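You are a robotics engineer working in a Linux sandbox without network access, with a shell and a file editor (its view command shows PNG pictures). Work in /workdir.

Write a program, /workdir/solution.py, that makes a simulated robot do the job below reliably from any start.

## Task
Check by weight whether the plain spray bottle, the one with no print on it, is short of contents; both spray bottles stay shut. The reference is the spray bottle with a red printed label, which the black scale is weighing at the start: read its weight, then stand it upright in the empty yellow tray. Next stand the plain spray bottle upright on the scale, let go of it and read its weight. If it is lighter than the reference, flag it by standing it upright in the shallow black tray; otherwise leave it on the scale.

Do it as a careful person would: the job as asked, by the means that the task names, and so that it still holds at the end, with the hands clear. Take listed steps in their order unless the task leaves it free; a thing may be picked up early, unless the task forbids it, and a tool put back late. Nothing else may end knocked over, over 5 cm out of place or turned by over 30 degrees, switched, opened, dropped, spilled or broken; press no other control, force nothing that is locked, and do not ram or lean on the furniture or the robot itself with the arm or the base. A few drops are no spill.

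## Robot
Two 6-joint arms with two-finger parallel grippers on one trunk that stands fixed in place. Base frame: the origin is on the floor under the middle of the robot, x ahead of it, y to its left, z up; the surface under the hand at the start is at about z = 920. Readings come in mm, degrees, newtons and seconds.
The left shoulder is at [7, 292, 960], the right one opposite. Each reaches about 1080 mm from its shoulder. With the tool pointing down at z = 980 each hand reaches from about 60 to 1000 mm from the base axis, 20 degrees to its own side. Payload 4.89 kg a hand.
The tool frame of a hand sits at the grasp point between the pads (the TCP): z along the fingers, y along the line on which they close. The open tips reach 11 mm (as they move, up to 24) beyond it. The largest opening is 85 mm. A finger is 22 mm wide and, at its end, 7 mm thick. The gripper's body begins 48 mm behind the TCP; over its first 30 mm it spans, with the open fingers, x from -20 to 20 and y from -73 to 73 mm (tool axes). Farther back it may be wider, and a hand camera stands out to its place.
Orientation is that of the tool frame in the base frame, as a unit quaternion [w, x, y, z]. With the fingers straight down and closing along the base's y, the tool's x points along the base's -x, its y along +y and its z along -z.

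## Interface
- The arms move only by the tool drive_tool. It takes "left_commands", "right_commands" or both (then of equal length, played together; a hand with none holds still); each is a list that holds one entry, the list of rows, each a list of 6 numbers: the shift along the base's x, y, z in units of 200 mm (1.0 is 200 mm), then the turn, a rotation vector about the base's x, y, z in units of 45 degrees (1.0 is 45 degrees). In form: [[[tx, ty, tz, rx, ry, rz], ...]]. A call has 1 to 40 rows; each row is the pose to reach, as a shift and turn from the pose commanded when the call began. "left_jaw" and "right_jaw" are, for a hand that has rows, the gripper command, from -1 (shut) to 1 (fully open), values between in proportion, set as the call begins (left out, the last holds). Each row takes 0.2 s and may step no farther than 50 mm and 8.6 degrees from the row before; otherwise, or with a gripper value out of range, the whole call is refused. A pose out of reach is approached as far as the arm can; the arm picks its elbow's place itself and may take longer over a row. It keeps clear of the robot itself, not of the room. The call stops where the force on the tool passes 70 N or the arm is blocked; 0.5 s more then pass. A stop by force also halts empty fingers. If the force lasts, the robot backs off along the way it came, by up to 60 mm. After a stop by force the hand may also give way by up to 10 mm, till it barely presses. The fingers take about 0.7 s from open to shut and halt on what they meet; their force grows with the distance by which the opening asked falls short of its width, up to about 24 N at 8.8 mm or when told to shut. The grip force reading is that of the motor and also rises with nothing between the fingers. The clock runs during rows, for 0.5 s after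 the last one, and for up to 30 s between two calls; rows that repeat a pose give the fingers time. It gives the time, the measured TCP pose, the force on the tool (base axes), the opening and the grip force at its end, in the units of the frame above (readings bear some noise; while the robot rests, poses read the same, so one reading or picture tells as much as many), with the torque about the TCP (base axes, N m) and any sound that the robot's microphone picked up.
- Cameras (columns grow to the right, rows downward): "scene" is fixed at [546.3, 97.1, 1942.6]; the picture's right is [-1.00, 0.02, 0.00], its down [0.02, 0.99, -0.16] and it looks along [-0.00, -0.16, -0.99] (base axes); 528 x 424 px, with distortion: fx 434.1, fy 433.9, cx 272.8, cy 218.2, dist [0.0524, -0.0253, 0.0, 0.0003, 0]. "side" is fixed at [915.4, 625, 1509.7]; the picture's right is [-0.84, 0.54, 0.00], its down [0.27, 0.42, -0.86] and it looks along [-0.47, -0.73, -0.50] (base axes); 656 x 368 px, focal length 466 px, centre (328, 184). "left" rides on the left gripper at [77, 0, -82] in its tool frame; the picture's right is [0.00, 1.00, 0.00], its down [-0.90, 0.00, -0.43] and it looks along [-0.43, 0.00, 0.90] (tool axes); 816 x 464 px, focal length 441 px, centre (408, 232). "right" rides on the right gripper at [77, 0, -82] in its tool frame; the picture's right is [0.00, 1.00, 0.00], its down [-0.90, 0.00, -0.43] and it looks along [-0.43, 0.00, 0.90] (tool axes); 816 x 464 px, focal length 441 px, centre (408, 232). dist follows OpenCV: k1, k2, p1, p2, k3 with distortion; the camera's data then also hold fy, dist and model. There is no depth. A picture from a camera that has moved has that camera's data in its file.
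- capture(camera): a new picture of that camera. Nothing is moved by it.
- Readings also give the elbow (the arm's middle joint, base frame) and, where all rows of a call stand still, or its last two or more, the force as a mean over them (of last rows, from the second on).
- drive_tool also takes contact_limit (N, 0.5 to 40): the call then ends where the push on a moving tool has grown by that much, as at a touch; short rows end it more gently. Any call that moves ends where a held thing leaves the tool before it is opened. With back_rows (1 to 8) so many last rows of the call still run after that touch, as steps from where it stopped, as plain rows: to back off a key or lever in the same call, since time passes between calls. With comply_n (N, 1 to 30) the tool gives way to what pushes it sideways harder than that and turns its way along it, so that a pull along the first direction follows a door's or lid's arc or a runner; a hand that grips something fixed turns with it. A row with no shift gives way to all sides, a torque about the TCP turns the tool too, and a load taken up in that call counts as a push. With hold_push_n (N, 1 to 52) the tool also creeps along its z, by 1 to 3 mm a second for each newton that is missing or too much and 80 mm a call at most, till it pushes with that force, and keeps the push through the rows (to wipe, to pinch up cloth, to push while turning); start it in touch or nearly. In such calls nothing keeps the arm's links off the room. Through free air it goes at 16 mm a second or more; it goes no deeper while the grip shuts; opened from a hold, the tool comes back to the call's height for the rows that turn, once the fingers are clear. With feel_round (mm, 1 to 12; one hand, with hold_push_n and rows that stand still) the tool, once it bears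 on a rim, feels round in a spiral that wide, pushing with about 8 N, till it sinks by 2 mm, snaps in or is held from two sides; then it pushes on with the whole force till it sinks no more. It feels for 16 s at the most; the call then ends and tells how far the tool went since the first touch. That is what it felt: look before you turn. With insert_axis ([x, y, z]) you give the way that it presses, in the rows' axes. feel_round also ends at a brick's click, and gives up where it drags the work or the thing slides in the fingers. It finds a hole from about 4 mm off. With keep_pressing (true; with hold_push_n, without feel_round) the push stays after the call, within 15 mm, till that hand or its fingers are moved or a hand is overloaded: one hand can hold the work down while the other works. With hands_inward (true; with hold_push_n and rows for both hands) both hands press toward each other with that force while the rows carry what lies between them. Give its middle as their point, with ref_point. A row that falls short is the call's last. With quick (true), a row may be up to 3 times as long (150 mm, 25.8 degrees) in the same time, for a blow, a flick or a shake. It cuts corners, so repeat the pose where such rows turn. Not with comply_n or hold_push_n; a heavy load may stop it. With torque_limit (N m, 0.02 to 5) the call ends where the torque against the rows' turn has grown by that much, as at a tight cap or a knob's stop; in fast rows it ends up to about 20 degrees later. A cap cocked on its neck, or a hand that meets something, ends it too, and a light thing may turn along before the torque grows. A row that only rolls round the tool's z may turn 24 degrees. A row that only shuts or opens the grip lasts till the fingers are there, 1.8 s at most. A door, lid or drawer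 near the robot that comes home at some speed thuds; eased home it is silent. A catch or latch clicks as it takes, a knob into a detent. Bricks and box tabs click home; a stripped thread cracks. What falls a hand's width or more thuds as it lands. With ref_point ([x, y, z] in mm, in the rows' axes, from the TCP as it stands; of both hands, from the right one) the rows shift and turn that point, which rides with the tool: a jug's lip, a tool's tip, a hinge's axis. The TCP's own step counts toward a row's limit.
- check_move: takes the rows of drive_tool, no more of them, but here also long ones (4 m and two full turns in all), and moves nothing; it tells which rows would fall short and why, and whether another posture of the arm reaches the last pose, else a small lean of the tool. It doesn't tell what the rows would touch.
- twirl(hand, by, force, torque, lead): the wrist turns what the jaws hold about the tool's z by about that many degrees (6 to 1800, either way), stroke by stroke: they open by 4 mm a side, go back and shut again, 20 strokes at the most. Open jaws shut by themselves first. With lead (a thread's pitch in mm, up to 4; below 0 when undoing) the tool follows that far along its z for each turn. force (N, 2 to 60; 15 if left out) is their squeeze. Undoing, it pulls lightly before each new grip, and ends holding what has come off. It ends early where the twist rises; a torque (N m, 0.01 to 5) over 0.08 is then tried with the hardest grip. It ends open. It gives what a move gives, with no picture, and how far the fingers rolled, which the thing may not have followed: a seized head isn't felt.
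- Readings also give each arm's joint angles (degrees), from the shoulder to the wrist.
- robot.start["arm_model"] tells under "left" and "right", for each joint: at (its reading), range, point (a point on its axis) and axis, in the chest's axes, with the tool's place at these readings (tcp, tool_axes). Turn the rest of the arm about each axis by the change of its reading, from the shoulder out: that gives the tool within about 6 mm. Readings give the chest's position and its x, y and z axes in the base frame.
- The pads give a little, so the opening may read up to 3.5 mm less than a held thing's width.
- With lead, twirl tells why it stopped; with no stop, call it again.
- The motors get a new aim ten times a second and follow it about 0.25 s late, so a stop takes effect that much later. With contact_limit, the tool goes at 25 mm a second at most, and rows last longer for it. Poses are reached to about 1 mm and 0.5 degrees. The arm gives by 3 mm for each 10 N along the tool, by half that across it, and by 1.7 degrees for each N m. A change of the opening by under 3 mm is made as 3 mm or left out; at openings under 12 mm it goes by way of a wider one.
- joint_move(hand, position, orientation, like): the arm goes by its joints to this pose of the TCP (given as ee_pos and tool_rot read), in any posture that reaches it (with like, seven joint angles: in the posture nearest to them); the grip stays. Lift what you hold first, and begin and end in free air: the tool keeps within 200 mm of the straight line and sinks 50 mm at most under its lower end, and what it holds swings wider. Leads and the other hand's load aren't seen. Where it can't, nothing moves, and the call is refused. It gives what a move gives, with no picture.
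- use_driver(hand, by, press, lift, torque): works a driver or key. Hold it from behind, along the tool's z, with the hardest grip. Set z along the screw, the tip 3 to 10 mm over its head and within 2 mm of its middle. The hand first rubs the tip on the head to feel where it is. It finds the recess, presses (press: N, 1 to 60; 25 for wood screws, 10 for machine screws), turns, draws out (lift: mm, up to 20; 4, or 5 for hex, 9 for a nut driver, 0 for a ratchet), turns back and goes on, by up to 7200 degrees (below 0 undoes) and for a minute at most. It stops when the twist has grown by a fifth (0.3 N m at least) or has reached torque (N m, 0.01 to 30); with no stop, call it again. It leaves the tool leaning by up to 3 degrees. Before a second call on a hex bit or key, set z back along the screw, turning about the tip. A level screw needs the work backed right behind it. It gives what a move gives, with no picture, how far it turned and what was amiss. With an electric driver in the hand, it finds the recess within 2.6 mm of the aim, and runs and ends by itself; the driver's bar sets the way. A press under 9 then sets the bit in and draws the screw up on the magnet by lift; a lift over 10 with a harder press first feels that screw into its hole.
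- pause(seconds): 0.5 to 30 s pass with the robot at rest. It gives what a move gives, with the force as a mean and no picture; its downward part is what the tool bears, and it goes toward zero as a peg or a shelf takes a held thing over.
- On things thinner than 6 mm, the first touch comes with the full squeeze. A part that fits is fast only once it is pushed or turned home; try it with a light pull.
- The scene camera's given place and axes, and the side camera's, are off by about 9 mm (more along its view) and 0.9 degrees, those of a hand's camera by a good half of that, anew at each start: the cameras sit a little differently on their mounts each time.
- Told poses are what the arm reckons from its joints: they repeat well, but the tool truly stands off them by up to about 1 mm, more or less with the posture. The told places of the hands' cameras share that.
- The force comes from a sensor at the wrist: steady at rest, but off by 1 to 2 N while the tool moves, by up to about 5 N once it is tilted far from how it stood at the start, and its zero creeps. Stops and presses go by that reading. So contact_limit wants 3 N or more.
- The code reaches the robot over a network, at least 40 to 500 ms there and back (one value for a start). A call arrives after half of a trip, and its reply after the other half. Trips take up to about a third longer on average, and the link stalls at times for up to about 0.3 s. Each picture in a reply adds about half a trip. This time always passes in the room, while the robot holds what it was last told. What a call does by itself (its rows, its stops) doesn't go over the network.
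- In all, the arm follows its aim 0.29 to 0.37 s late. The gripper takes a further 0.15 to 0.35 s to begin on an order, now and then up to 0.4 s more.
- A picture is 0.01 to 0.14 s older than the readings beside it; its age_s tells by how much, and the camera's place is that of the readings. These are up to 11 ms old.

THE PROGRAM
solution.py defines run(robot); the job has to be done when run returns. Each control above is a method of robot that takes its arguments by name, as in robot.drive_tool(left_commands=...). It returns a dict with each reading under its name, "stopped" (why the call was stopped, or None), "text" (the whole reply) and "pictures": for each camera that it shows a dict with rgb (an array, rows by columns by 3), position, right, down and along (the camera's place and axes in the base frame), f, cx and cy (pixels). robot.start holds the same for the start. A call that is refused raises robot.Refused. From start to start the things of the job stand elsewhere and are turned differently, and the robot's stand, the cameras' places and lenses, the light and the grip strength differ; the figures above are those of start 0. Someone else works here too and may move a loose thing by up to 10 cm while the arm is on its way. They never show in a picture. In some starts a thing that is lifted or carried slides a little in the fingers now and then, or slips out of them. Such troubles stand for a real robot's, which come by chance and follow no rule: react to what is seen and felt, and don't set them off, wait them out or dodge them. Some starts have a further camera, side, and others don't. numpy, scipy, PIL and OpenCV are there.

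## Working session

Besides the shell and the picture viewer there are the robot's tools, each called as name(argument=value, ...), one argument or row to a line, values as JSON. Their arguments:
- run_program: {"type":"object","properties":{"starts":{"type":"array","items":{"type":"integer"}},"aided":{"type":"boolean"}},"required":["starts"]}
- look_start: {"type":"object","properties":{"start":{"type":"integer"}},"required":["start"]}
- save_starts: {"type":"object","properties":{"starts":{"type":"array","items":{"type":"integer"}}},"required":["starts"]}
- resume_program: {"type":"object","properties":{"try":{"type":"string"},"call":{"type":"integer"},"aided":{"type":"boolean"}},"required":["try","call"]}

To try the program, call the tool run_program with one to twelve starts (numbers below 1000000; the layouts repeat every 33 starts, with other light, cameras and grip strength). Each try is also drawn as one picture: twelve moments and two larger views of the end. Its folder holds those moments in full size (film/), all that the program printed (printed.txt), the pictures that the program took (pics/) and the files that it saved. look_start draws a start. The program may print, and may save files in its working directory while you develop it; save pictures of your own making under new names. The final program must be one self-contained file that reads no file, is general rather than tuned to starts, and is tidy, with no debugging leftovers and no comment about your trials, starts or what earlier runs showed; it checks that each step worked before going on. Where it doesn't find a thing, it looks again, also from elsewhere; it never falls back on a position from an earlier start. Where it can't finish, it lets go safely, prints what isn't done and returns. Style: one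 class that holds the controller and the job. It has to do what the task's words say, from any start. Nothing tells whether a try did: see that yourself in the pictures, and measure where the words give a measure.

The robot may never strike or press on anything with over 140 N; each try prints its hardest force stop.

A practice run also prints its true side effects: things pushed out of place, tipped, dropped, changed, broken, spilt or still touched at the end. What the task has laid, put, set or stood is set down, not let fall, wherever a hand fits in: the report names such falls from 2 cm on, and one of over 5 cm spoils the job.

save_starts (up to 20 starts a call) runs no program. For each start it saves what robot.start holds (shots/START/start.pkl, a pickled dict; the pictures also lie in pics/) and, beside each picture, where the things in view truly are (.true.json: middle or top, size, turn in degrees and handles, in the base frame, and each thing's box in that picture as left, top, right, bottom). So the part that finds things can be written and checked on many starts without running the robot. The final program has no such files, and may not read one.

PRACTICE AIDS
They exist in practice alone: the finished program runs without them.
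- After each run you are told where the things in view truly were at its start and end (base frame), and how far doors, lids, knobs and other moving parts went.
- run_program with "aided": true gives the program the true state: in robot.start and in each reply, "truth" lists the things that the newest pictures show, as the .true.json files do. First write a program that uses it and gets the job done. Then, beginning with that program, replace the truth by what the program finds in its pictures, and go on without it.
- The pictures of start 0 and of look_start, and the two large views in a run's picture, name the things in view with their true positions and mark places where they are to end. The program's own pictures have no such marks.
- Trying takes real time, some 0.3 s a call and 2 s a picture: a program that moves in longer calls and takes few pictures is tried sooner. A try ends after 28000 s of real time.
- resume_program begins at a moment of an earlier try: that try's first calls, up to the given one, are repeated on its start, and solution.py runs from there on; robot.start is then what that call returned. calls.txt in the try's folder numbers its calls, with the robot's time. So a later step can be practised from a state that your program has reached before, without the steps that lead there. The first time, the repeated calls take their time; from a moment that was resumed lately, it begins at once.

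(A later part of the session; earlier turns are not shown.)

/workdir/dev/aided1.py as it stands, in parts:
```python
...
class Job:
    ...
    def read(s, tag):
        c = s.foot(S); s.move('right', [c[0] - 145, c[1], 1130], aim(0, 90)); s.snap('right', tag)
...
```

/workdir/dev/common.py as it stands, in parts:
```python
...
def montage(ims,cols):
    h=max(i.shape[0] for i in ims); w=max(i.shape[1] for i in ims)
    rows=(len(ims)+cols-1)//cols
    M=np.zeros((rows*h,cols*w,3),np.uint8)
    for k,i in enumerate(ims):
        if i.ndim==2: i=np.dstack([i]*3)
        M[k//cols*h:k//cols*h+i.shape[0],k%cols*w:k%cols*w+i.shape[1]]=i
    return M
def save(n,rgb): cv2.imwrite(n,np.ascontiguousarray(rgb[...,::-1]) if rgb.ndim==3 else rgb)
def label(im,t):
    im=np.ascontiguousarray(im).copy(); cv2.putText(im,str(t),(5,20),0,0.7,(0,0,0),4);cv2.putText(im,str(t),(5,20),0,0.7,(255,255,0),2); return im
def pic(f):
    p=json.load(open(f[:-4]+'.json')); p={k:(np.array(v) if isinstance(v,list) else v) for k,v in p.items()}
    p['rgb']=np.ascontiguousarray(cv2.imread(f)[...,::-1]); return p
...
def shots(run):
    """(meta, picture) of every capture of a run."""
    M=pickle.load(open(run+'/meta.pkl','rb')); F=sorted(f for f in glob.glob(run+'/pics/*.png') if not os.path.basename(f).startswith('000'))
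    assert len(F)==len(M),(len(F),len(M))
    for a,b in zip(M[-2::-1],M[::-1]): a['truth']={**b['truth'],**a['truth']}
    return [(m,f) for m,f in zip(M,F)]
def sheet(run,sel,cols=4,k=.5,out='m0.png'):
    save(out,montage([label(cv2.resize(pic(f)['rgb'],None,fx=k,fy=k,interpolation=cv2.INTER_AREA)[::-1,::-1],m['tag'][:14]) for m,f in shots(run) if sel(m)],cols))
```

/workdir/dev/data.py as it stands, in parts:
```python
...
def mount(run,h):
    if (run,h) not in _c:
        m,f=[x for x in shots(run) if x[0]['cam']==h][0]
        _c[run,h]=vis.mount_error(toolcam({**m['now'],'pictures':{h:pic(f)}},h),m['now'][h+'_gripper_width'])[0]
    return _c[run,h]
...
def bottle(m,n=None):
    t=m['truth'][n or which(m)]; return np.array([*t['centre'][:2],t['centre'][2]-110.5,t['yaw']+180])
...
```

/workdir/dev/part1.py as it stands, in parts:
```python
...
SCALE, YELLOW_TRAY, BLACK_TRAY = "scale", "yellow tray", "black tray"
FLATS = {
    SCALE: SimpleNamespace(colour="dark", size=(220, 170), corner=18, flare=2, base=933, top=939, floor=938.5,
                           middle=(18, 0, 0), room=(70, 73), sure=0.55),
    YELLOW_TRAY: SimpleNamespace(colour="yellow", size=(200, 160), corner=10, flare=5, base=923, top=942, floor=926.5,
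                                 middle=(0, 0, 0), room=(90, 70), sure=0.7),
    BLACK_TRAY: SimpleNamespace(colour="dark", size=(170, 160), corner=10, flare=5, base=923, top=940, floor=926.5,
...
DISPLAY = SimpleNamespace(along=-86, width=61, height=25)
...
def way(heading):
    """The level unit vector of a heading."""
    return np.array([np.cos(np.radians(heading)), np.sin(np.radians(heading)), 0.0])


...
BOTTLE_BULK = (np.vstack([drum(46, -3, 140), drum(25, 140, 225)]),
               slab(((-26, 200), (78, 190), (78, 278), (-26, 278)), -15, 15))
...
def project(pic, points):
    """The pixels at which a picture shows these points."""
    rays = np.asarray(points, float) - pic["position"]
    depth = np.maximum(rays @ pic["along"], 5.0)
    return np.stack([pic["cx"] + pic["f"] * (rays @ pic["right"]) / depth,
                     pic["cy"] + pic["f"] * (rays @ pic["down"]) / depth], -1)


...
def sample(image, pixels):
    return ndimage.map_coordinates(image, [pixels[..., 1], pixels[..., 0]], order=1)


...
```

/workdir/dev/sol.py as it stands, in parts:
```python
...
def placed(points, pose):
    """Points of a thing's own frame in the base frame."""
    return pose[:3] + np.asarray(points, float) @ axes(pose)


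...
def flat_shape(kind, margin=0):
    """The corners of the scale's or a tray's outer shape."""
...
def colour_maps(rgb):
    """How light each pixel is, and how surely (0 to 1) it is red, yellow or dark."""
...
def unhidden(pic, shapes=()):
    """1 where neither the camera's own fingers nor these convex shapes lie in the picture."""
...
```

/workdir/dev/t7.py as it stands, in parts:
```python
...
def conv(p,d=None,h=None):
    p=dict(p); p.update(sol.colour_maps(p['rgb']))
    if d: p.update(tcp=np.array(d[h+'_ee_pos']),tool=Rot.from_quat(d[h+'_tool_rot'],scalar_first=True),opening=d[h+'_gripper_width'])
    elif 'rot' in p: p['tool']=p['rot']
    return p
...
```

```bash
cd /workdir; cat dev/part2.py; cat dev/suffix.py; cat dev/build.py
```

```text
class BottleCheck:
    """The controller and the job. A step that doesn't work out raises RuntimeError."""

    def __init__(self, robot):
        self.robot = robot
        self.now = dict(robot.start)
        self.mount = {"left": np.zeros(3), "right": np.zeros(3)}
        self.flats = {}
        self.bottles = {}
        self.held = None

    # Arms and cameras

    def tool(self, hand="right"):
        w, x, y, z = self.now[f"{hand}_tool_rot"]
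        return np.array(self.now[f"{hand}_ee_pos"], float), Rotation.from_quat([x, y, z, w])

    def heading(self):
        return bearing(self.tool()[1].apply((0, 1, 0))) - 90

    def move(self, position, rotation=None, hand="right", pace=45, touch=None):
        """Goes straight to a pose, by pace mm a row. Tells whether it ended on a touch of that many newtons."""
        stops = {"contact_limit": touch} if touch else {}
        for _ in range(4):
            here, facing = self.tool(hand)
            rotation = facing if rotation is None else rotation
            shift, turn = position - here, np.degrees((rotation * facing.inv()).as_rotvec())
            count = 1 + int(max(np.linalg.norm(shift) / pace, np.linalg.norm(turn) / min(8, pace / 4)))
            rows = np.outer(np.arange(1, count + 1)[:40] / count, [*shift / 200, *turn / 45])
            self.now.update(self.robot.drive_tool(**{f"{hand}_commands": [rows.tolist()]}, **stops))
            if self.now["stopped"]:
                if touch:
                    return True
                raise RuntimeError(f"the {hand} arm was {self.now['stopped']}")
            if np.linalg.norm(position - self.tool(hand)[0]) < 6:
                return False
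        raise RuntimeError(f"the {hand} hand doesn't reach {np.round(position)}")

    def set_opening(self, opening):
        self.now.update(self.robot.drive_tool(right_commands=[[[0.0] * 6] * 4], right_jaw=opening / 42.5 - 1))

    def rise(self, hand="right", height=TRAVEL_Z):
        here = self.tool(hand)[0]
        if here[2] < height - 3:
            self.move(np.array([here[0], here[1], height]), hand=hand)

    def travel(self, position, rotation):
        """Takes the empty right hand to a pose, over the tops of the bottles."""
        here = self.tool()[0]
        if here[2] < TRAVEL_Z - 25:
            self.move(np.array([here[0], here[1], TRAVEL_Z]), aim(self.heading(), 55))
        self.move(np.array([position[0], position[1], max(position[2], TRAVEL_Z)]), rotation)
        if position[2] < TRAVEL_Z - 3:
            self.move(position)

    def park_left(self):
        """Takes the left hand out of the right arm's way."""
        post = np.array([420.0, 560.0, 1370.0])
        if np.linalg.norm(self.tool("left")[0] - post) > 10:
            self.move(post, aim(-50, 75), "left")

    def picture(self, hand, reply):
        """A hand camera's picture with its colour maps, the tool's pose and the camera's true place."""
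        pic = dict(reply["pictures"][hand])
        pic.update({key: np.array(pic[key], float) for key in ("position", "right", "down", "along")})
        tcp, tool = self.tool(hand)
        pic.update(colour_maps(pic["rgb"]), tcp=tcp, tool=tool, opening=self.now[f"{hand}_gripper_width"],
                   position=pic["position"] + tool.apply(self.mount[hand]))
        return pic

    def look(self, hand="right"):
        self.now.update(self.robot.capture(camera=hand))
        return self.picture(hand, self.now)

    def watch(self, place, offset=(-100, 360)):
        """A picture of a place from the left hand, which stays beside and above the right one."""
        camera = np.array([max(place[0] + offset[0], 400), place[1] + offset[1], 1430])
        sight = place[:3] + 100 * UP - camera
        rotation = aim(bearing(sight), CAMERA_TILT + np.degrees(np.arctan2(-sight[2], np.hypot(*sight[:2]))))
        position = camera - rotation.apply(CAMERA)
        if np.linalg.norm(position - self.tool("left")[0]) > 25:
            self.move(position, rotation, "left")
        return self.look("left")

    @staticmethod
    def stance(place):
        """The heading with which the right hand comes to a place at ease."""
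        return min(bearing(place[:2] - SHOULDER) - 25, 50)

    # Finding things

    def spot(self, kind):
        """Where a bottle is to stand on the scale or in a tray."""
        return placed(FLATS[kind].middle, self.flats[kind])

    def margin(self, place, kind):
        """How far a place lies inside the scale's pan or a tray's floor."""
        offset = axes(self.flats[kind]) @ (place[:3] - self.spot(kind))
        return min(FLATS[kind].room - abs(offset[:2]))

    def floor_at(self, place):
        return max([BENCH_Z] + [FLATS[kind].floor for kind in self.flats if self.margin(place, kind) > 0])

    def sight_flat(self, pic, kind, near=None):
        """Notes where a picture shows the scale or a tray, and tells whether it does."""
        hiding = [placed(part, pose) for pose in self.bottles.values() for part in BOTTLE_BULK]
        if kind == BLACK_TRAY and SCALE in self.flats:
            hiding.append(placed(flat_shape(SCALE, 3), self.flats[SCALE]))
        pose, quality = find_flat(pic, kind, hiding, near)
        if quality < FLATS[kind].sure:
            return False
        self.flats[kind] = pose
        return True

    def survey(self):
        """Sets the hand cameras right by their own fingers, and finds the scale and the trays."""
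        first = {hand: self.picture(hand, self.robot.start) for hand in self.mount}
        for hand in self.mount:
            self.rise(hand, 1320)
        pics = []
        for x, y in ((330, 0), (400, 140), (400, -140), (300, -60), (440, 40)):
            posts = {"left": np.array([x, y + 260, 1330.0]), "right": np.array([x, y - 200, 1330.0])}
            for hand in ("left", "right") if posts["left"][1] > self.tool("left")[0][1] else ("right", "left"):
                self.move(posts[hand], aim(0, 90), hand)
            for hand in list(first):
                self.mount[hand] = mount_error([self.look(hand), first.pop(hand)])
            pics = [self.look("right"), self.look("left")] + pics
            for kind in FLATS:
                for pic in pics:
                    if kind not in self.flats and (kind != BLACK_TRAY or SCALE in self.flats):
                        self.sight_flat(pic, kind)
            if len(self.flats) == len(FLATS):
                self.bottles[REFERENCE] = np.array([*self.spot(SCALE), self.flats[SCALE][3] + 90])
                return
        raise RuntimeError("not found: " + ", ".join(kind for kind in FLATS if kind not in self.flats))

    def watch_flat(self, kind):
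        """Finds the scale or a tray anew with the left hand's camera, and returns the picture."""
        last = self.flats[kind]
        for offset in ((-100, 360), (0, 320), (-170, 330), (-60, 460)):
            pic = self.watch(last, offset)
            if self.sight_flat(pic, kind, last):
                return pic
        raise RuntimeError(f"the {kind} isn't to be seen")

    def sight_bottle(self, pic, name):
        """Notes where a picture from above shows a bottle, and tells whether it does."""
        last = self.bottles.get(name)
        others = [pose for other, pose in self.bottles.items() if other != name]
        for pose in find_bottles(pic, self.floor_at):
            if all(apart(pose, other) > (120 if last is None else apart(pose, last)) for other in others):
                self.bottles[name] = np.array([pose[0], pose[1], self.floor_at(pose), pose[3]])
                return True
        return False

    def seek(self, name):
        """Looks for a bottle where it last was, then along the bench."""
        self.park_left()
        places = [self.bottles[name][:2]] if name in self.bottles else []
        for place in places + [(680, -20), (680, -280), (620, 240), (480, 0), (500, -280)]:
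            place = np.array([*place, 1330.0])
            heading = self.stance(place)
            self.travel(place - min(280, apart(place, SHOULDER) - 220) * way(heading), aim(heading, 60))
            if self.sight_bottle(self.look(), name):
                return
        raise RuntimeError(f"the {name} isn't to be seen standing")

    def weigh(self, name):
        """Reads the scale, with the hands off the bottle, till two readings in a row agree."""
        self.park_left()
        for side, height in ((0, 1130), (60, 1150), (-60, 1150), (0, 1230), (0, 1130)):
            scale = self.flats[SCALE]
            self.travel(np.array([*placed((-145, side, 0), scale)[:2], height]), aim(scale[3], 90))
            last = None
            for _ in range(4):
                pic = self.look()
                self.sight_flat(pic, SCALE, scale)
                grams = read_display(pic, self.flats[SCALE])
                if grams and last and abs(grams - last) <= 1:
                    print(f"The {name} weighs {grams} g.")
                    return grams
                last = grams
                self.now.update(self.robot.pause(seconds=0.5))
        raise RuntimeError("the scale can't be read")

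    # Handling a bottle

    def grip_heading(self, name):
        """The way in to a bottle: across its nozzle, clear of the other bottle, and easy on the arm."""
        bottle = self.bottles[name]

        def cost(heading):
            across = abs(wrap(bottle[3] - heading))
            wrist = bottle[:3] - 325 * way(heading)
            bend = wrap(bearing(wrist[:2] - SHOULDER) - heading)
            total = abs(across - 97) + 20 * max(across - 99, 0) + 10 * max(abs(bend - 15) - 65, 0)
            total += 3 * max(145 - apart(wrist, SHOULDER), apart(wrist, SHOULDER) - 710, 0)
            for other, pose in self.bottles.items():
                if other != name:
                    behind = np.clip((bottle - pose)[:3] @ way(heading), 0, 330)
                    total += 3 * max(125 - apart(pose, bottle[:3] - behind * way(heading)), 0)
            return total

        return min(np.arange(-60.0, 90.0), key=cost)

    def close_look(self, name, heights=(0,)):
        """Fits the bottle that is between or just before the right fingers; returns its pose, or None."""
        pose, quality = fit_bottle(self.look(), self.bottles[name], heights=heights)
        return pose if quality > 0.65 else None

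    def approach(self, name):
        """Brings the open fingers round a bottle's collar, looking again at every stage."""
        for _ in range(4):
            before, heading = self.bottles[name], self.grip_heading(name)
            self.travel(np.array([*before[:2], TRAVEL_Z]) - 150 * way(heading), aim(heading, 50))
            if not self.sight_bottle(self.look(), name):
                self.seek(name)
            elif apart(before, self.bottles[name]) < 30 and abs(heading - self.grip_heading(name)) < 20:
                break
        else:
            raise RuntimeError(f"the {name} doesn't stay put")
        self.set_opening(OPENING)
        for back, up in ((85, 15), (42, 0), (0, 0)):
            bottle = self.bottles[name]
            heading = self.grip_heading(name) if back else heading
            goal = bottle[:3] + (GRIP_HEIGHT + up) * UP - back * way(heading)
            touched = self.move(goal, aim(heading, 0), pace=45 if up else 20, touch=None if up else 8)
            pose = None if touched else self.close_look(name)
            if pose is None or apart(pose, bottle) > (25 if up else 9) or abs(pose[2] - bottle[2]) > 8:
                self.move(goal + (back - 95) * way(heading), pace=20)
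                raise RuntimeError(f"the {name} isn't where it was" if not touched else "something is in the way")
            self.bottles[name] = np.array([pose[0], pose[1], bottle[2], pose[3] if back else bottle[3]])
        collar = self.bottles[name][:3] + GRIP_HEIGHT * UP
        if apart(collar, self.tool()[0]) > 2.5:
            self.move(collar, pace=5)

    def check_hold(self):
        """Makes sure that the collar is in the fingers, and returns how far it has slid down in them."""
        tcp = self.tool()[0]
        self.bottles[self.held.name] = np.array([*tcp - GRIP_HEIGHT * UP, self.heading() + self.held.nozzle])
        gripped = 28 < self.now["right_gripper_width"] < 38
        pose = self.close_look(self.held.name, heights=(0, -12)) if gripped else None
        if pose is None:
            raise RuntimeError(f"the {self.held.name} isn't held by its collar")
        return tcp[2] - GRIP_HEIGHT - pose[2]

    def carry(self, place, heading):
        self.move(np.array([place[0], place[1], CARRY_Z + GRIP_HEIGHT]), aim(heading, 0), pace=28)

    def pick(self, name):
        self.approach(name)
        bottle = self.bottles[name]
        self.held = SimpleNamespace(name=name, nozzle=bottle[3] - self.heading(), origin=bottle, heading=self.heading())
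        self.set_opening(0)
        self.check_hold()
        self.move(np.array([*bottle[:2], CARRY_Z + GRIP_HEIGHT]), pace=15)
        self.check_hold()

    def bring(self, kind):
        """Carries the held bottle over the middle of the scale or a tray, wherever that now is."""
        here, heading, goal = self.tool()[0], self.heading(), self.spot(kind)
        # The bench is known to be clear only as deep as the scale stands.
        too_deep = here[0] - max(self.flats[SCALE][0] + 130, goal[0])
        if too_deep > 0:
            here = here - too_deep / max(way(heading)[0], 0.7) * way(heading)
            self.carry(here, heading)
        for name, other in self.bottles.items():
            passed = (other[1] - here[1]) * (other[1] - goal[1]) < 0
            if name != self.held.name and passed and other[0] - 140 < max(here[0], goal[0]):
                corner = np.array([other[0] - 140, other[1]])
                self.carry(corner, self.stance(corner))
        for _ in range(4):
            self.carry(goal, self.stance(goal))
            self.check_hold()
            self.watch_flat(kind)
            if apart(goal, self.spot(kind)) < 15:
                return (goal + self.spot(kind)) / 2
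            goal = self.spot(kind)
        raise RuntimeError(f"the {kind} doesn't stay put")

    def lower(self, place):
        """Lowers the held bottle till its foot bears, and tells whether that is at the height of this place."""
        if apart(place, self.tool()[0]) > 2:
            self.carry(place, self.heading())
        for _ in range(3):
            self.move(place[:3] + (GRIP_HEIGHT - 10) * UP, pace=5, touch=4)
            foot = self.tool()[0][2] - GRIP_HEIGHT - self.check_hold()
            if foot < place[2] + 9:
                return True
        return False

    def release(self, floor):
        """Lets go, lets the bottle right itself between the fingers, and draws them back without touching it."""
        name, self.held = self.held.name, None
        here, heading = self.tool()[0], self.heading()
        self.set_opening(44)
        self.move(np.array([here[0], here[1], floor + GRIP_HEIGHT - 1]), pace=5)
        self.set_opening(OPENING)
        self.bottles[name][2] = floor
        for _ in range(10):
            pose = self.close_look(name)
            if pose is None:
                raise RuntimeError(f"the {name} didn't stay standing")
            self.bottles[name] = np.array([pose[0], pose[1], floor, pose[3]])
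            here = self.tool()[0]
            ahead, aside, _ = axes((*here, heading)) @ (pose[:3] - here)
            if ahead > 75:
                return
            back = max(-ahead, 0) if abs(aside) > 4 and ahead < 35 else 45
            self.move(here + aside * way(heading + 90) - back * way(heading), pace=15)
        raise RuntimeError(f"the {name} doesn't come free of the fingers")

    def let_go(self):
        """Stands what is held back where it came from, and takes the right hand up."""
        held = self.held
        if held and 28 < self.now["right_gripper_width"] < 38:
            self.carry(self.tool()[0], self.heading())
            self.carry(held.origin[:3] - 60 * way(held.heading), held.heading)
            self.lower(held.origin)
            self.release(held.origin[2])
        elif held:
            self.held = None
            self.set_opening(44)
        self.rise()

    def stands_on(self, name, kind):
        """Whether the left hand's camera shows a bottle upright and wholly on the scale or in a tray."""
        pic = self.watch_flat(kind)
        pose, quality = fit_bottle(pic, self.bottles[name])
        if quality < 0.65:
            return False
        return apart(pose, self.bottles[name]) < 25 and self.margin(pose, kind) > 36

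    def stand(self, name, kind):
        """Stands a bottle on the scale or in a tray, and begins anew whenever a step goes wrong."""
        for attempt in range(6):
            try:
                if attempt or name not in self.bottles:
                    self.seek(name)
                self.park_left()
                self.pick(name)
                place = self.bring(kind)
                if not self.lower(place):
                    raise RuntimeError(f"the {name} doesn't get down to the {kind}")
                self.release(place[2])
                if self.stands_on(name, kind):
                    return
                raise RuntimeError(f"the {name} doesn't stand well")
            except RuntimeError as trouble:
                print(f"Trouble: {trouble}.")
                self.park_left()
                self.let_go()
        raise RuntimeError("too many attempts failed")

    # The job

    def do_job(self, to_do):
        self.survey()
        reference = self.weigh(REFERENCE)
        to_do.pop(0)
        self.seek(PLAIN)
        self.stand(REFERENCE, YELLOW_TRAY)
        to_do.pop(0)
        self.stand(PLAIN, SCALE)
        to_do.pop(0)
        lighter = self.weigh(PLAIN) < reference - 2
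        to_do.pop(0)
        print(f"The {PLAIN} is short of contents." if lighter else f"The {PLAIN} isn't short and stays on the scale.")
        if lighter:
            self.stand(PLAIN, BLACK_TRAY)
        to_do.pop(0)

    def run(self):
        to_do = [f"reading the {REFERENCE}'s weight", f"standing it in the {YELLOW_TRAY}",
                 f"standing the {PLAIN} on the scale", "reading its weight", "flagging it if it is lighter"]
        try:
            self.do_job(to_do)
        except (RuntimeError, self.robot.Refused) as trouble:
            print(f"Giving up: {trouble}. Not done: {'; '.join(to_do)}.")
        try:
            self.park_left()
            self.let_go()
        except (RuntimeError, self.robot.Refused) as trouble:
            print(f"The hands may not be clear: {trouble}.")


def run(robot):
    BottleCheck(robot).run()


import pickle, builtins, traceback
_L, _P, _Y, _K, _S = 'labelled spray bottle', 'plain spray bottle', 'finished parts tray', 'draining tray', 'bench scale'
_N = {REFERENCE: _L, PLAIN: _P, YELLOW_TRAY: _Y, BLACK_TRAY: _K, SCALE: _S}
class _Spy:
    def __init__(s, r):
        s.r = r; s.start = r.start; s.Refused = r.Refused; s.truth = {}; s.meta = []; s.track = []; s.log = open('log.txt', 'w'); s.job = None; s.n = 0; s.t = 0; s.note(r.start)
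    def say(s, *a):
        builtins.print('%3d %5.1f' % (s.n, s.t), *[np.round(x, 1).tolist() if isinstance(x, np.ndarray) else round(float(x), 2) if isinstance(x, (float, np.floating)) else x for x in a], file=s.log, flush=True)
    def note(s, o):
        s.t = o.get('clock', s.t); s.track.append([o.get('left_joint angles'), o.get('right_joint angles'), s.t])
        for x in o.get('truth') or []:
            if 'centre' in x and x['name'] in _N.values():
                old = s.truth.get(x['name']); held = s.job and s.job.held and _N[s.job.held.name]
                if old and x['name'] != held and (np.linalg.norm(np.subtract(old['centre'], x['centre'])) > 7 or x['tilt'] > 3):
                    s.say('MOVED', x['name'], old['centre'], x['centre'], old.get('yaw'), x.get('yaw'), 'tilt', x.get('tilt'))
                s.truth[x['name']] = x
        return o
    def drive_tool(s, **k):
        s.n += 1; o = s.note(s.r.drive_tool(**k))
        if o['stopped'] and 'as much as was asked' not in o['stopped']: s.say('STOP', o['stopped'][:150])
        if o.get('sound') or 'thud' in o['text']: s.say('SOUND', o.get('sound'))
        return o
    def pause(s, **k): s.n += 1; return s.note(s.r.pause(**k))
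    def capture(s, camera):
        s.n += 1; o = s.note(s.r.capture(camera=camera))
        tag = '/'.join(f.name for f in traceback.extract_stack()[-5:-2])
        s.meta.append(dict(tag=tag, cam=camera, n=s.n, now={k: v for k, v in o.items() if k not in ('pictures', 'text', 'truth')}, truth=dict(s.truth), mount=dict(s.job.mount), bottles={k: v.copy() for k, v in s.job.bottles.items()}, flats=dict(s.job.flats)))
        return o
def run(robot):
    spy = _Spy(robot); job = spy.job = BottleCheck(spy); G = globals()
    G['print'] = lambda *a: spy.say('PRINT', *a)
    def err(n, p):
        t = spy.truth.get(_N[n]); return t and (np.array(p[:2]) - t['centre'][:2]).round().tolist()
    ff = G.setdefault('_ff', find_flat); fb = G.setdefault('_fb', fit_bottle)
    def find_flat2(pic, kind, *a):
        p, q = ff(pic, kind, *a); spy.say('flat', kind, p.round(), q, err(kind, p)); return p, q
    def fit_bottle2(pic, guess, **k):
        p, q = fb(pic, guess, **k)
        who = traceback.extract_stack()[-3].name; who = traceback.extract_stack()[-2].name if who in ('stand', 'do_job', 'sight_bottle') else who
        if who != 'find_bottles' or q > .55: spy.say('fit', who, p.round(), q, 'd', p - guess if who != 'find_bottles' else '')
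        return p, q
    G['find_flat'], G['fit_bottle'] = find_flat2, fit_bottle2
    ch = job.check_hold
    def check_hold():
        v = ch(); t = spy.truth.get(_N[job.held.name])
        if v > 4: spy.say('SLID', v, 'tcp z', job.tool()[0][2], *((axes((0, 0, 0, job.heading())) @ (t['centre'] - job.tool()[0]), t['tilt']) if t else ()))
        return v
    job.check_hold = check_hold
    try: job.run()
    finally:
        spy.say('END', job.mount['left'], job.mount['right'], {k[:3]: v.round().tolist() for k, v in job.bottles.items()})
        pickle.dump(spy.track, open('track.pkl', 'wb')); pickle.dump(spy.meta, open('meta.pkl', 'wb'))
import sys
s=open('/workdir/dev/part1.py').read().replace('@DIGITS@',open('/workdir/dev/digits.txt').read())+open('/workdir/dev/part2.py').read()
open('/workdir/dev/sol.py','w').write(s)
open('/workdir/solution.py','w').write(s+(open('/workdir/dev/suffix.py').read() if 'final' not in sys.argv else ''))
```

```bash
cd /workdir; grep -E "PRINT|SLID|STOP|MOVED|SOUND|END" runs/011_start28/log.txt | cut -c1-170 | head -60; echo; grep -E "PRINT|SLID|STOP|MOVED|SOUND|END" runs/011_start21/log.txt | cut -c1-170 | head -20;  echo; grep -E "PRINT|SLID|STOP|MOVED|SOUND|END" runs/011_start2/log.txt | cut -c1-170 | head -20; cd dev; python kin.py ../runs/011_*
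```

```text
 14  19.4 PRINT The labelled bottle weighs 624 g.
 86 126.7 PRINT The plain bottle weighs 352 g.
 86 126.7 PRINT The plain bottle is short of contents.
123 174.4 PRINT Trouble: the black tray isn't to be seen.
163 226.4 PRINT Trouble: the black tray isn't to be seen.
203 278.3 PRINT Trouble: the black tray isn't to be seen.
243 330.4 PRINT Trouble: the black tray isn't to be seen.
284 383.2 PRINT Trouble: the black tray isn't to be seen.
324 434.3 PRINT Trouble: the black tray isn't to be seen.
326 438.9 PRINT Giving up: too many attempts failed. Not done: flagging it if it is lighter.
326 438.9 END [2.7, -1.6, -7.3] [2.3, -3.1, -9.1] {'lab': [417.0, 248.0, 926.0, 138.0], 'pla': [429.0, -34.0, 926.0, 117.0]}

 14  23.9 PRINT The labelled bottle weighs 572 g.
 62 106.8 SLID 7.89 tcp z 1193.0 [4.5, 5.4, -120.0] 3
 65 112.7 SLID 10.64 tcp z 1193.4 [5.6, 3.7, -120.4] 2
 69 120.7 SLID 10.79 tcp z 1172.0 [6.1, 3.4, -121.0] 2
 89 152.4 PRINT The plain bottle weighs 365 g.
 89 152.4 PRINT The plain bottle is short of contents.
120 204.8 END [-0.7, 4.3, -0.7] [0.1, 5.7, 10.9] {'lab': [512.0, 384.0, 926.0, 137.0], 'pla': [530.0, 86.0, 926.0, 123.0]}

 14  19.5 PRINT The labelled bottle weighs 653 g.
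 87 133.0 PRINT The plain bottle weighs 388 g.
 87 133.0 PRINT The plain bottle is short of contents.
119 181.5 END [2.9, -3.8, -5.5] [0.2, 2.5, -1.1] {'lab': [580.0, 231.0, 926.0, 128.0], 'pla': [572.0, -30.0, 926.0, 114.0]}
011_start2 [161.   1.   4.  74.] elbow 140.5 wrist r 348
011_start21 [51.  1.  4. 85.] elbow 136.1 wrist r 348
011_start28 [74.  1.  7. 72.] elbow 157.0 wrist r 211
```

```bash
cd /workdir; sed -n '1,400p' runs/011_start28/log.txt | awk '$1>=95 && $1<=125' | cut -c1-150; ls runs/011_start28/pics | head -80 | tr '\n' ' '; cat dev/common.py | head -70
```

```text
 96 142.0 fit approach [458.0, -274.0, 940.0, 87.0] 0.82 d [1.0, 1.5, 1.0, -0.8]
 98 144.6 fit check_hold [458.0, -275.0, 940.0, 87.0] 0.73 d [1.4, -0.2, 1.7, -0.4]
100 146.4 fit check_hold [460.0, -275.0, 977.0, 87.0] 0.73 d [1.8, -0.7, 2.3, 0.0]
102 149.5 fit check_hold [426.0, -40.0, 977.0, 118.0] 0.73 d [1.7, 0.9, 2.1, -0.2]
104 152.3 flat black tray [424.0, -39.0, 926.0, 21.0] 0.69 [1.0, 0.0]
106 154.2 flat black tray [424.0, -39.0, 926.0, 21.0] 0.76 [1.0, 0.0]
108 158.2 fit check_hold [426.0, -39.0, 929.0, 119.0] 0.71 d [2.9, 0.8, 2.9, 0.2]
112 163.8 fit release [430.0, -40.0, 928.0, 119.0] 0.88 d [6.1, -0.5, 1.9, 0.7]
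114 165.8 fit release [430.0, -41.0, 927.0, 122.0] 0.89 d [0.7, -0.6, 0.4, 2.4]
116 167.8 fit release [431.0, -41.0, 927.0, 122.0] 0.91 d [0.6, 0.0, 0.8, 0.4]
118 169.3 flat black tray [73.0, 99.0, 926.0, 93.0] 0.58 [-351.0, 138.0]
120 171.3 flat black tray [426.0, -38.0, 926.0, 22.0] 0.63 [2.0, 1.0]
121 171.3 flat black tray [426.0, -38.0, 926.0, 21.0] 0.63 [2.0, 1.0]
123 174.4 flat black tray [125.0, 114.0, 926.0, 63.0] 0.56 [-299.0, 153.0]
123 174.4 PRINT Trouble: the black tray isn't to be seen.
000_left.json 000_left.png 000_right.json 000_right.png 000_scene.json 000_scene.png 000_side.json 000_side.png 006_left.json 006_left.png 007_right.json 007_right.png 008_right.json 008_right.png 009_left.json 009_left.png 014_right.json 014_right.png 017_right.json 017_right.png 021_right.json 021_right.png 023_right.json 023_right.png 027_right.json 027_right.png 030_right.json 030_right.png 032_right.json 032_right.png 035_right.json 035_right.png 037_right.json 037_right.png 040_right.json 040_right.png 042_left.json 042_left.png 046_right.json 046_right.png 051_right.json 051_right.png 053_right.json 053_right.png 055_right.json 055_right.png 056_left.json 056_left.png 061_right.json 061_right.png 065_right.json 065_right.png 068_right.json 068_right.png 070_right.json 070_right.png 073_right.json 073_right.png 075_right.json 075_right.png 079_right.json 079_right.png 081_left.json 081_left.png 084_right.json 084_right.png 089_right.json 089_right.png 091_right.json 091_right.png 093_right.json 093_right.png 095_right.json 095_right.png 096_left.json 096_left.png 103_right.json 103_right.png 105_right.json 105_right.png import pickle, json, glob, os, numpy as np, cv2
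def load(s):
    d=pickle.load(open(f'/workdir/shots/{s}/start.pkl','rb'))
    T={}
    for f in glob.glob(f'/workdir/shots/{s}/pics/*.true.json'):
        for t in json.load(open(f))['things']:
            k=t['name']+('|top' if 'top' in t else '')
            T.setdefault(k,t)
    return d,T
def montage(ims,cols):
    h=max(i.shape[0] for i in ims); w=max(i.shape[1] for i in ims)
    rows=(len(ims)+cols-1)//cols
    M=np.zeros((rows*h,cols*w,3),np.uint8)
    for k,i in enumerate(ims):
        if i.ndim==2: i=np.dstack([i]*3)
        M[k//cols*h:k//cols*h+i.shape[0],k%cols*w:k%cols*w+i.shape[1]]=i
    return M
def save(n,rgb): cv2.imwrite(n,np.ascontiguousarray(rgb[...,::-1]) if rgb.ndim==3 else rgb)
def label(im,t):
    im=np.ascontiguousarray(im).copy(); cv2.putText(im,str(t),(5,20),0,0.7,(0,0,0),4);cv2.putText(im,str(t),(5,20),0,0.7,(255,255,0),2); return im
def pic(f):
    p=json.load(open(f[:-4]+'.json')); p={k:(np.array(v) if isinstance(v,list) else v) for k,v in p.items()}
    p['rgb']=np.ascontiguousarray(cv2.imread(f)[...,::-1]); return p
def project(p,X):
    d=np.asarray(X,float)-p['position']; z=d@p['along']; x=d@p['right']/z; y=d@p['down']/z
    if 'dist' in p:
        k1,k2,p1,p2,k3=p['dist']; r=x*x+y*y; g=1+r*(k1+r*(k2+r*k3))
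        x,y=x*g+2*p1*x*y+p2*(r+2*x*x),y*g+p1*(r+2*y*y)+2*p2*x*y
    return np.stack([p['cx']+p['f']*x,p['cy']+p.get('fy',p['f'])*y],-1)
def plane(p,o,u,v,w,h):
    a,b=np.meshgrid(np.arange(w),np.arange(h))
    uv=project(p,np.array(o)+a[...,None]*np.array(u)+b[...,None]*np.array(v)).astype(np.float32)
    return cv2.remap(p['rgb'],uv[...,0],uv[...,1],cv2.INTER_CUBIC)
STARTS=sorted(int(os.path.basename(os.path.dirname(f))) for f in glob.glob('/workdir/shots/*/start.pkl'))
def shots(run):
    """(meta, picture) of every capture of a run."""
    M=pickle.load(open(run+'/meta.pkl','rb')); F=sorted(f for f in glob.glob(run+'/pics/*.png') if not os.path.basename(f).startswith('000'))
    assert len(F)==len(M),(len(F),len(M))
    for a,b in zip(M[-2::-1],M[::-1]): a['truth']={**b['truth'],**a['truth']}
    return [(m,f) for m,f in zip(M,F)]
def sheet(run,sel,cols=4,k=.5,out='m0.png'):
    save(out,montage([label(cv2.resize(pic(f)['rgb'],None,fx=k,fy=k,interpolation=cv2.INTER_AREA)[::-1,::-1],m['tag'][:14]) for m,f in shots(run) if sel(m)],cols))
```

```bash
cd /workdir/dev; python -c "
from common import *
sheet('../runs/011_start28', lambda m: m['cam']=='left' and 100<m['n']<125, cols=3, k=.6)
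"
```

```text
(no output)
```

View /workdir/dev/m0.png

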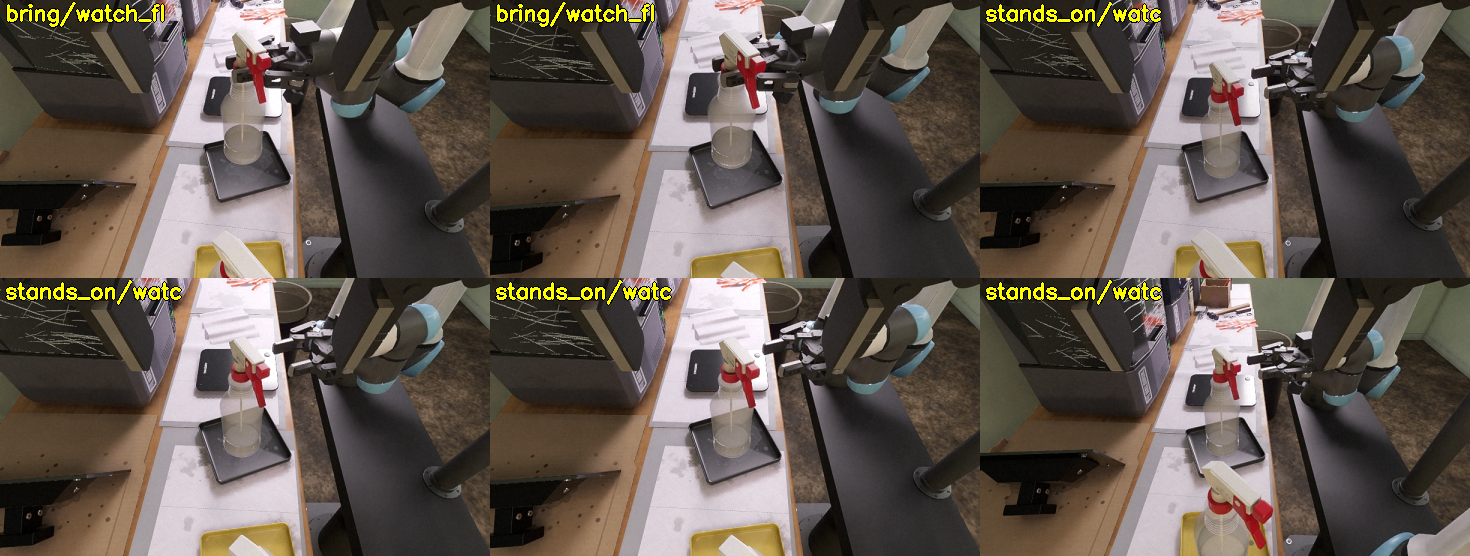

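```bash
cd /workdir/dev; cat t7.py; cat data.py; nproc; free -g | head -2; grep -h " flat " ../runs/011_*/log.txt | awk '{print $4,$5,$(NF-2),$(NF-1),$NF}' | sort | uniq -c | head -70 | column -c 200
```

```text
from t5 import *
import sol,time
def conv(p,d=None,h=None):
    p=dict(p); p.update(sol.colour_maps(p['rgb']))
    if d: p.update(tcp=np.array(d[h+'_ee_pos']),tool=Rot.from_quat(d[h+'_tool_rot'],scalar_first=True),opening=d[h+'_gripper_width'])
    elif 'rot' in p: p['tool']=p['rot']
    return p
if __name__=='__main__':
    print([n for n,v,p,f in cases() if sol.read_display(conv(p),f)!=v])
    t=time.time()
    for r,m,p in views('010*',lambda m:m['tag'].split()[0] in('seek','far','placed','end') and m['cam']!='scene'):
        B=sol.find_bottles(conv(p),lambda q:930)
        print(m['tag'][:3],[min((int(sol.apart(b,bottle(m,n))),int(sol.wrap(b[3]-bottle(m,n)[3]))) for n in (L,P)) for b in B],end=' ')
    print((time.time()-t)/40)
    d,T=load(21); print(sol.mount_error([conv(d['pictures']['right'],d,'right')]))
from common import *
from cal import toolcam
from scipy.spatial.transform import Rotation as Rot
import vis
L, P, Y, K, S = 'labelled spray bottle', 'plain spray bottle', 'finished parts tray', 'draining tray', 'bench scale'
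_c={}
def view(m,f):
    p=pic(f); h=m['cam']
    if h in('left','right'):
        p['tcp']=np.array(m['now'][h+'_ee_pos']); p['rot']=Rot.from_quat(m['now'][h+'_tool_rot'],scalar_first=True); p['opening']=m['now'][h+'_gripper_width']
    return p
def mount(run,h):
    if (run,h) not in _c:
        m,f=[x for x in shots(run) if x[0]['cam']==h][0]
        _c[run,h]=vis.mount_error(toolcam({**m['now'],'pictures':{h:pic(f)}},h),m['now'][h+'_gripper_width'])[0]
    return _c[run,h]
def views(runs,sel):
    for run in sorted(glob.glob('/workdir/runs/'+runs)):
        for m,f in shots(run):
            if sel(m):
                p=view(m,f)
                if 'rot' in p: p['position']=p['position']+p['rot'].apply(mount(run,m['cam']))
                yield os.path.basename(run),m,p
def which(m): return L if L in m['tag'] else P
def bottle(m,n=None):
    t=m['truth'][n or which(m)]; return np.array([*t['centre'][:2],t['centre'][2]-110.5,t['yaw']+180])
def way(h): return np.array([np.cos(np.radians(h)), np.sin(np.radians(h)), 0])
2
               total        used        free      shared  buff/cache   available
Mem:               3           0           3           0           0           3bash: column: command not found
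```

```bash
cd /workdir/dev; cat > d2.py <<'E'
from common import *
from scipy.spatial.transform import Rotation as Rot
import sol
L, P, Y, K, S = 'labelled spray bottle', 'plain spray bottle', 'finished parts tray', 'draining tray', 'bench scale'
N={sol.REFERENCE:L,sol.PLAIN:P,sol.YELLOW_TRAY:Y,sol.BLACK_TRAY:K,sol.SCALE:S}
def views(runs,sel):
    for run in sorted(glob.glob('/workdir/runs/'+runs)):
        if not os.path.exists(run+'/meta.pkl'): continue
        sh=shots(run); mount=sh[-1][0]['mount']
        for m,f in sh:
            if sel(m) and m['cam'] in mount:
                p=pic(f); h=m['cam']; d=m['now']
                p.update(sol.colour_maps(p['rgb']),tcp=np.array(d[h+'_ee_pos']),tool=Rot.from_quat(d[h+'_tool_rot'],scalar_first=True),opening=d[h+'_gripper_width'])
                p['position']=p['position']+p['tool'].apply(mount[h])
                yield os.path.basename(run),m,p
E
python - <<'E'
from d2 import *
ims=[]
for r,m,p in views('011_start28',lambda m:m['cam']=='left' and m['n'] in(104,118,120,123)):
    hid=[sol.placed(part,pose) for pose in m['bottles'].values() for part in sol.BOTTLE_BULK]+[sol.placed(sol.flat_shape(sol.SCALE,3),m['flats'][sol.SCALE])]
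    s=sol.unhidden(p,hid)
    im=np.dstack([p['dark']*255]*3).astype(np.uint8); im[s==0,0]=200
    ims.append(im[::-1,::-1][100:,200:620])
save('m0.png',montage(ims,4))
E
```

```text
Traceback (most recent call last):
  File "<stdin>", line 3, in <module>
  File "/workdir/dev/d2.py", line 13, in views
    p.update(sol.colour_maps(p['rgb']),tcp=np.array(d[h+'_ee_pos']),tool=Rot.from_quat(d[h+'_tool_rot'],scalar_first=True),opening=d[h+'_gripper_width'])
                                                    ~^^^^^^^^^^^^^
KeyError: 'left_ee_pos'
```

View /workdir/dev/m0.png

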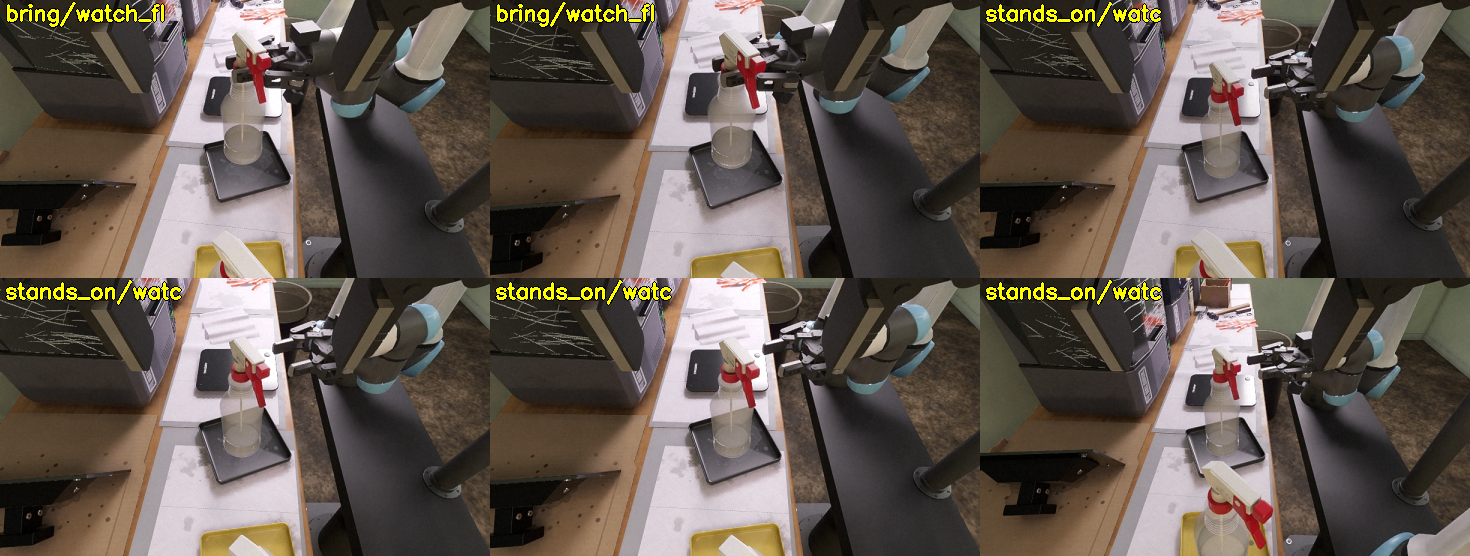

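```bash
cd /workdir/dev; python - <<'E'
s=open('suffix.py').read()
s=s.replace("now={k: v for k, v in o.items() if k not in","now={k: v for k, v in s.job.now.items() if k not in")
open('suffix.py','w').write(s)
s=open('d2.py').read()
s=s.replace("d=m['now']\n","""d=dict(m['now'])
                if h+'_ee_pos' not in d:
                    c,n=np.cos(np.radians(25.5)),np.sin(np.radians(25.5))
                    R=Rot.from_matrix(np.column_stack([-c*p['down']-n*p['along'],p['right'],-n*p['down']+c*p['along']]))
                    d.update({h+'_ee_pos':p['position']-R.apply(sol.CAMERA),h+'_tool_rot':R.as_quat(scalar_first=True),h+'_gripper_width':33 if 'check_hold' in m['tag'] else 85 if h=='left' or m['n']<20 else 54})
""")
open('d2.py','w').write(s)
E
python - <<'E'
from d2 import *
ims=[]
for r,m,p in views('011_start28',lambda m:m['cam']=='left' and m['n'] in(104,118,120,123)):
    hid=[sol.placed(part,pose) for pose in m['bottles'].values() for part in sol.BOTTLE_BULK]+[sol.placed(sol.flat_shape(sol.SCALE,3),m['flats'][sol.SCALE])]
    s=sol.unhidden(p,hid)
    im=np.dstack([p['dark']*255]*3).astype(np.uint8); im[s==0,0]=200
    ims.append(im[::-1,::-1][100:,200:620])
save('m0.png',montage(ims,4))
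E
```

```text
(no output)
```

View /workdir/dev/m0.png

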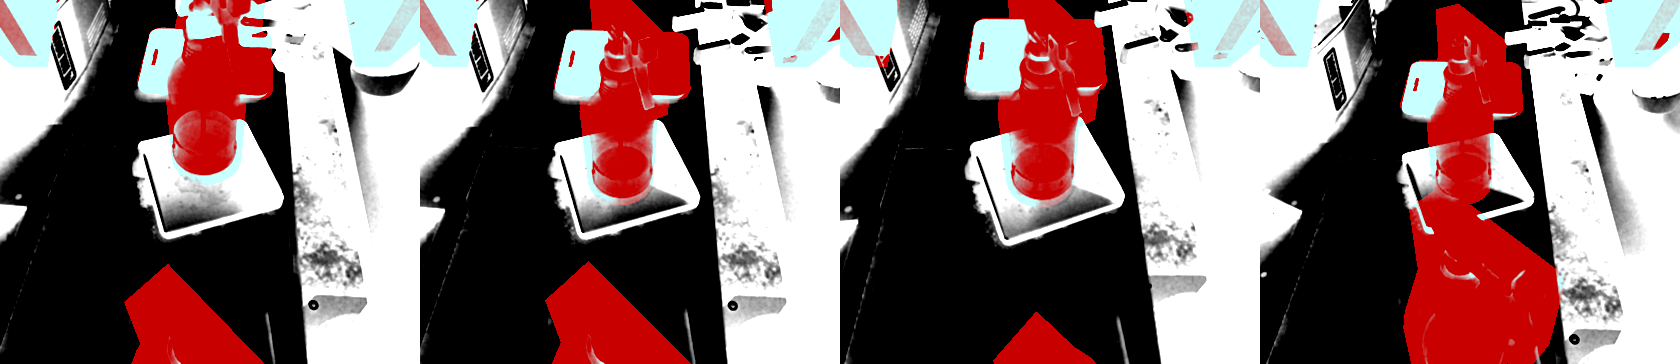

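```bash
cd /workdir/dev; cp part1.py part1_v1.py; cp part2.py part2_v1.py; cat > t8.py <<'E'
from d2 import *
import data,t7
from sol import *
def cases():
    for r,m,p in views('01[1-9]*',lambda m:any(t in m['tag'] for t in('survey','watch_flat','seek','weigh'))):
        yield r,m['tag'],m['n'],p,m['bottles'],m['flats'],{k:m['truth'].get(N[k]) for k in FLATS}
    for r,m,p in data.views('010*',lambda m:m['tag'].split()[0] in('survey','hover','placed','seek','end') and m['cam']!='scene'):
        T={k:m['truth'].get(N[k]) for k in FLATS}
        B={n:data.bottle(m,n) for n in (L,P) if n in m['truth']} if 'survey' not in m['tag'] else {}
        F={SCALE:np.array([*T[SCALE]['centre'][:2],938.5,T[SCALE]['yaw']])} if T[SCALE] else {}
        yield r,m['tag'],m.get('n'),t7.conv(p),B,F,T
def maps(pic,kind,hiding,zonef):
    flat=FLATS[kind]; seen,colour=unhidden(pic,hiding),pic[flat.colour]
    x,y=np.meshgrid(np.arange(150,1000,5.),np.arange(-700,750,5.))
    px=project(pic,np.stack([x,y,np.full_like(x,flat.top-4)],-1))
    known,shown=sample(seen,px),sample(seen*colour,px)
    around=np.stack(np.meshgrid(*[np.arange(-160,161,5.0)]*2),-1); best=np.full(x.shape,-9.)
    for h in range(0,360 if kind==SCALE else 180,6):
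        u,v=around@way(h)[:2],around@way(h+90)[:2]
        zones,floor=zonef(kind,u,v); score=0
        for zone,w in zones:
            area,share=(cv2.filter2D(i,-1,np.float32(zone/zone.sum()),borderType=cv2.BORDER_CONSTANT) for i in(known,shown))
            score=score+w*(2*share-area)/np.maximum(area,floor)
        best=np.maximum(best,score/sum(abs(w) for _,w in zones))
    return x,y,best
def mk(wi,wr,wo,r0,r1,floor):
    def z(kind,u,v):
        f=FLATS[kind]; out=np.maximum(abs(u)-f.size[0]/2,abs(v)-f.size[1]/2)
        Z=[(out<-4,wi),((out<r1)&(out>r0),wr),((out>4)&(out<20),-wo)]
        if kind==SCALE:
            out=np.maximum(abs(u-DISPLAY.along)-DISPLAY.height/2,abs(v)-DISPLAY.width/2); Z+=[(out<-2,-1),((out>3)&(out<12),1.5)]
        return Z,floor
    return z
if __name__=='__main__':
    V={'old':mk(1,.5,1,-22,-4,.6),'rim':mk(.5,1,1.5,-12,-1,.6),'rim2':mk(.3,1,1.3,-9,0,.6),'rim3':mk(.7,1,2,-12,-1,.6)}
    R={k:[] for k in V}
    for r,tag,n,p,B,F,T in cases():
        kind=BLACK_TRAY
        if not T[kind] or SCALE not in F or 'weigh' in tag or (n or 0)>165: continue
        hid=[placed(part,pose) for pose in B.values() for part in BOTTLE_BULK]+[placed(flat_shape(SCALE,3),F[SCALE])]
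        c=T[kind]['centre']; q=project(p,[c[0],c[1],930]); inside=60<q[0]<756 and 60<q[1]<404
        for k,z in V.items():
            x,y,s=maps(p,kind,hid,z); d=np.hypot(x-c[0],y-c[1])
            R[k].append((s[d<20].max() if inside else np.nan,s[(d>60)&(x>300)].max(),s[(d>60)&(d<150)&(x>300)].max()))
    for k,v in R.items():
        v=np.array(v); print(k,len(v),'true',np.sort(v[:,0])[:10].round(2),'false',np.sort(v[:,1])[-5:].round(2),'near',np.sort(v[:,2])[-3:].round(2))
E
time python t8.py
```

```text
old 82 true [0.06 0.09 0.2  0.27 0.28 0.3  0.31 0.32 0.34 0.36] false [0.68 0.68 0.69 0.72 0.73] near [0.63 0.63 0.64]
rim 82 true [0.28 0.29 0.32 0.32 0.35 0.35 0.35 0.37 0.38 0.4 ] false [0.6  0.6  0.6  0.61 0.61] near [0.58 0.59 0.6 ]
rim2 82 true [0.29 0.32 0.33 0.33 0.33 0.35 0.36 0.37 0.38 0.42] false [0.57 0.57 0.58 0.59 0.6 ] near [0.57 0.59 0.6 ]
rim3 82 true [0.26 0.27 0.3  0.31 0.33 0.33 0.33 0.36 0.38 0.39] false [0.59 0.59 0.59 0.6  0.61] near [0.59 0.59 0.6 ]
real	1m50.233s
user	1m49.456s
sys	0m0.756s
```

```bash
cd /workdir/dev; python - <<'E'
from t8 import *
z=mk(.5,1,1.5,-12,-1,.6); ims=[]; out=[]
for r,tag,n,p,B,F,T in cases():
    kind=BLACK_TRAY
    if not T[kind] or SCALE not in F or 'weigh' in tag or (n or 0)>165: continue
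    hid=[placed(part,pose) for pose in B.values() for part in BOTTLE_BULK]+[placed(flat_shape(SCALE,3),F[SCALE])]
    c=T[kind]['centre']; q=project(p,[c[0],c[1],930]); inside=60<q[0]<756 and 60<q[1]<404
    if not inside: continue
    x,y,s=maps(p,kind,hid,z); d=np.hypot(x-c[0],y-c[1]); v=s[d<20].max(); out.append((tag.split('/')[-1][:6],round(v,2)))
    if v<.62 and len(ims)<15:
        im=p['rgb'].copy(); cv2.circle(im,tuple(q.astype(int)),8,(0,255,0),-1); ims.append(label(cv2.resize(im,None,fx=.36,fy=.36,interpolation=cv2.INTER_AREA)[::-1,::-1],f'{tag[-8:]} {v:.2f}'))
print(' '.join(f'{a}:{b}' for a,b in sorted(out))); save('m0.png',montage(ims,5))
E
```

```text
hover :0.32 hover :0.32 hover :0.4 hover :0.45 hover :0.72 hover :0.86 hover :0.89 hover :0.93 hover :0.94 hover :0.95 placed:0.35 placed:0.38 placed:0.41 placed:0.59 placed:0.79 placed:0.83 placed:0.85 placed:0.91 placed:0.91 placed:0.94 seek:0.93 seek p:0.91 survey:0.86 survey:0.9 survey:0.92 survey:0.94 survey:0.95 survey:0.95 survey:0.95 survey:0.95 survey:0.95 survey:0.98 watch:0.28 watch:0.29 watch:0.35 watch:0.35 watch:0.37 watch:0.45 watch:0.71 watch:0.71 watch:0.71 watch:0.72 watch:0.72 watch:0.72 watch:0.72 watch:0.73 watch:0.74 watch:0.74 watch:0.75 watch:0.77 watch:0.78 watch:0.8 watch:0.94 watch:0.98
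```

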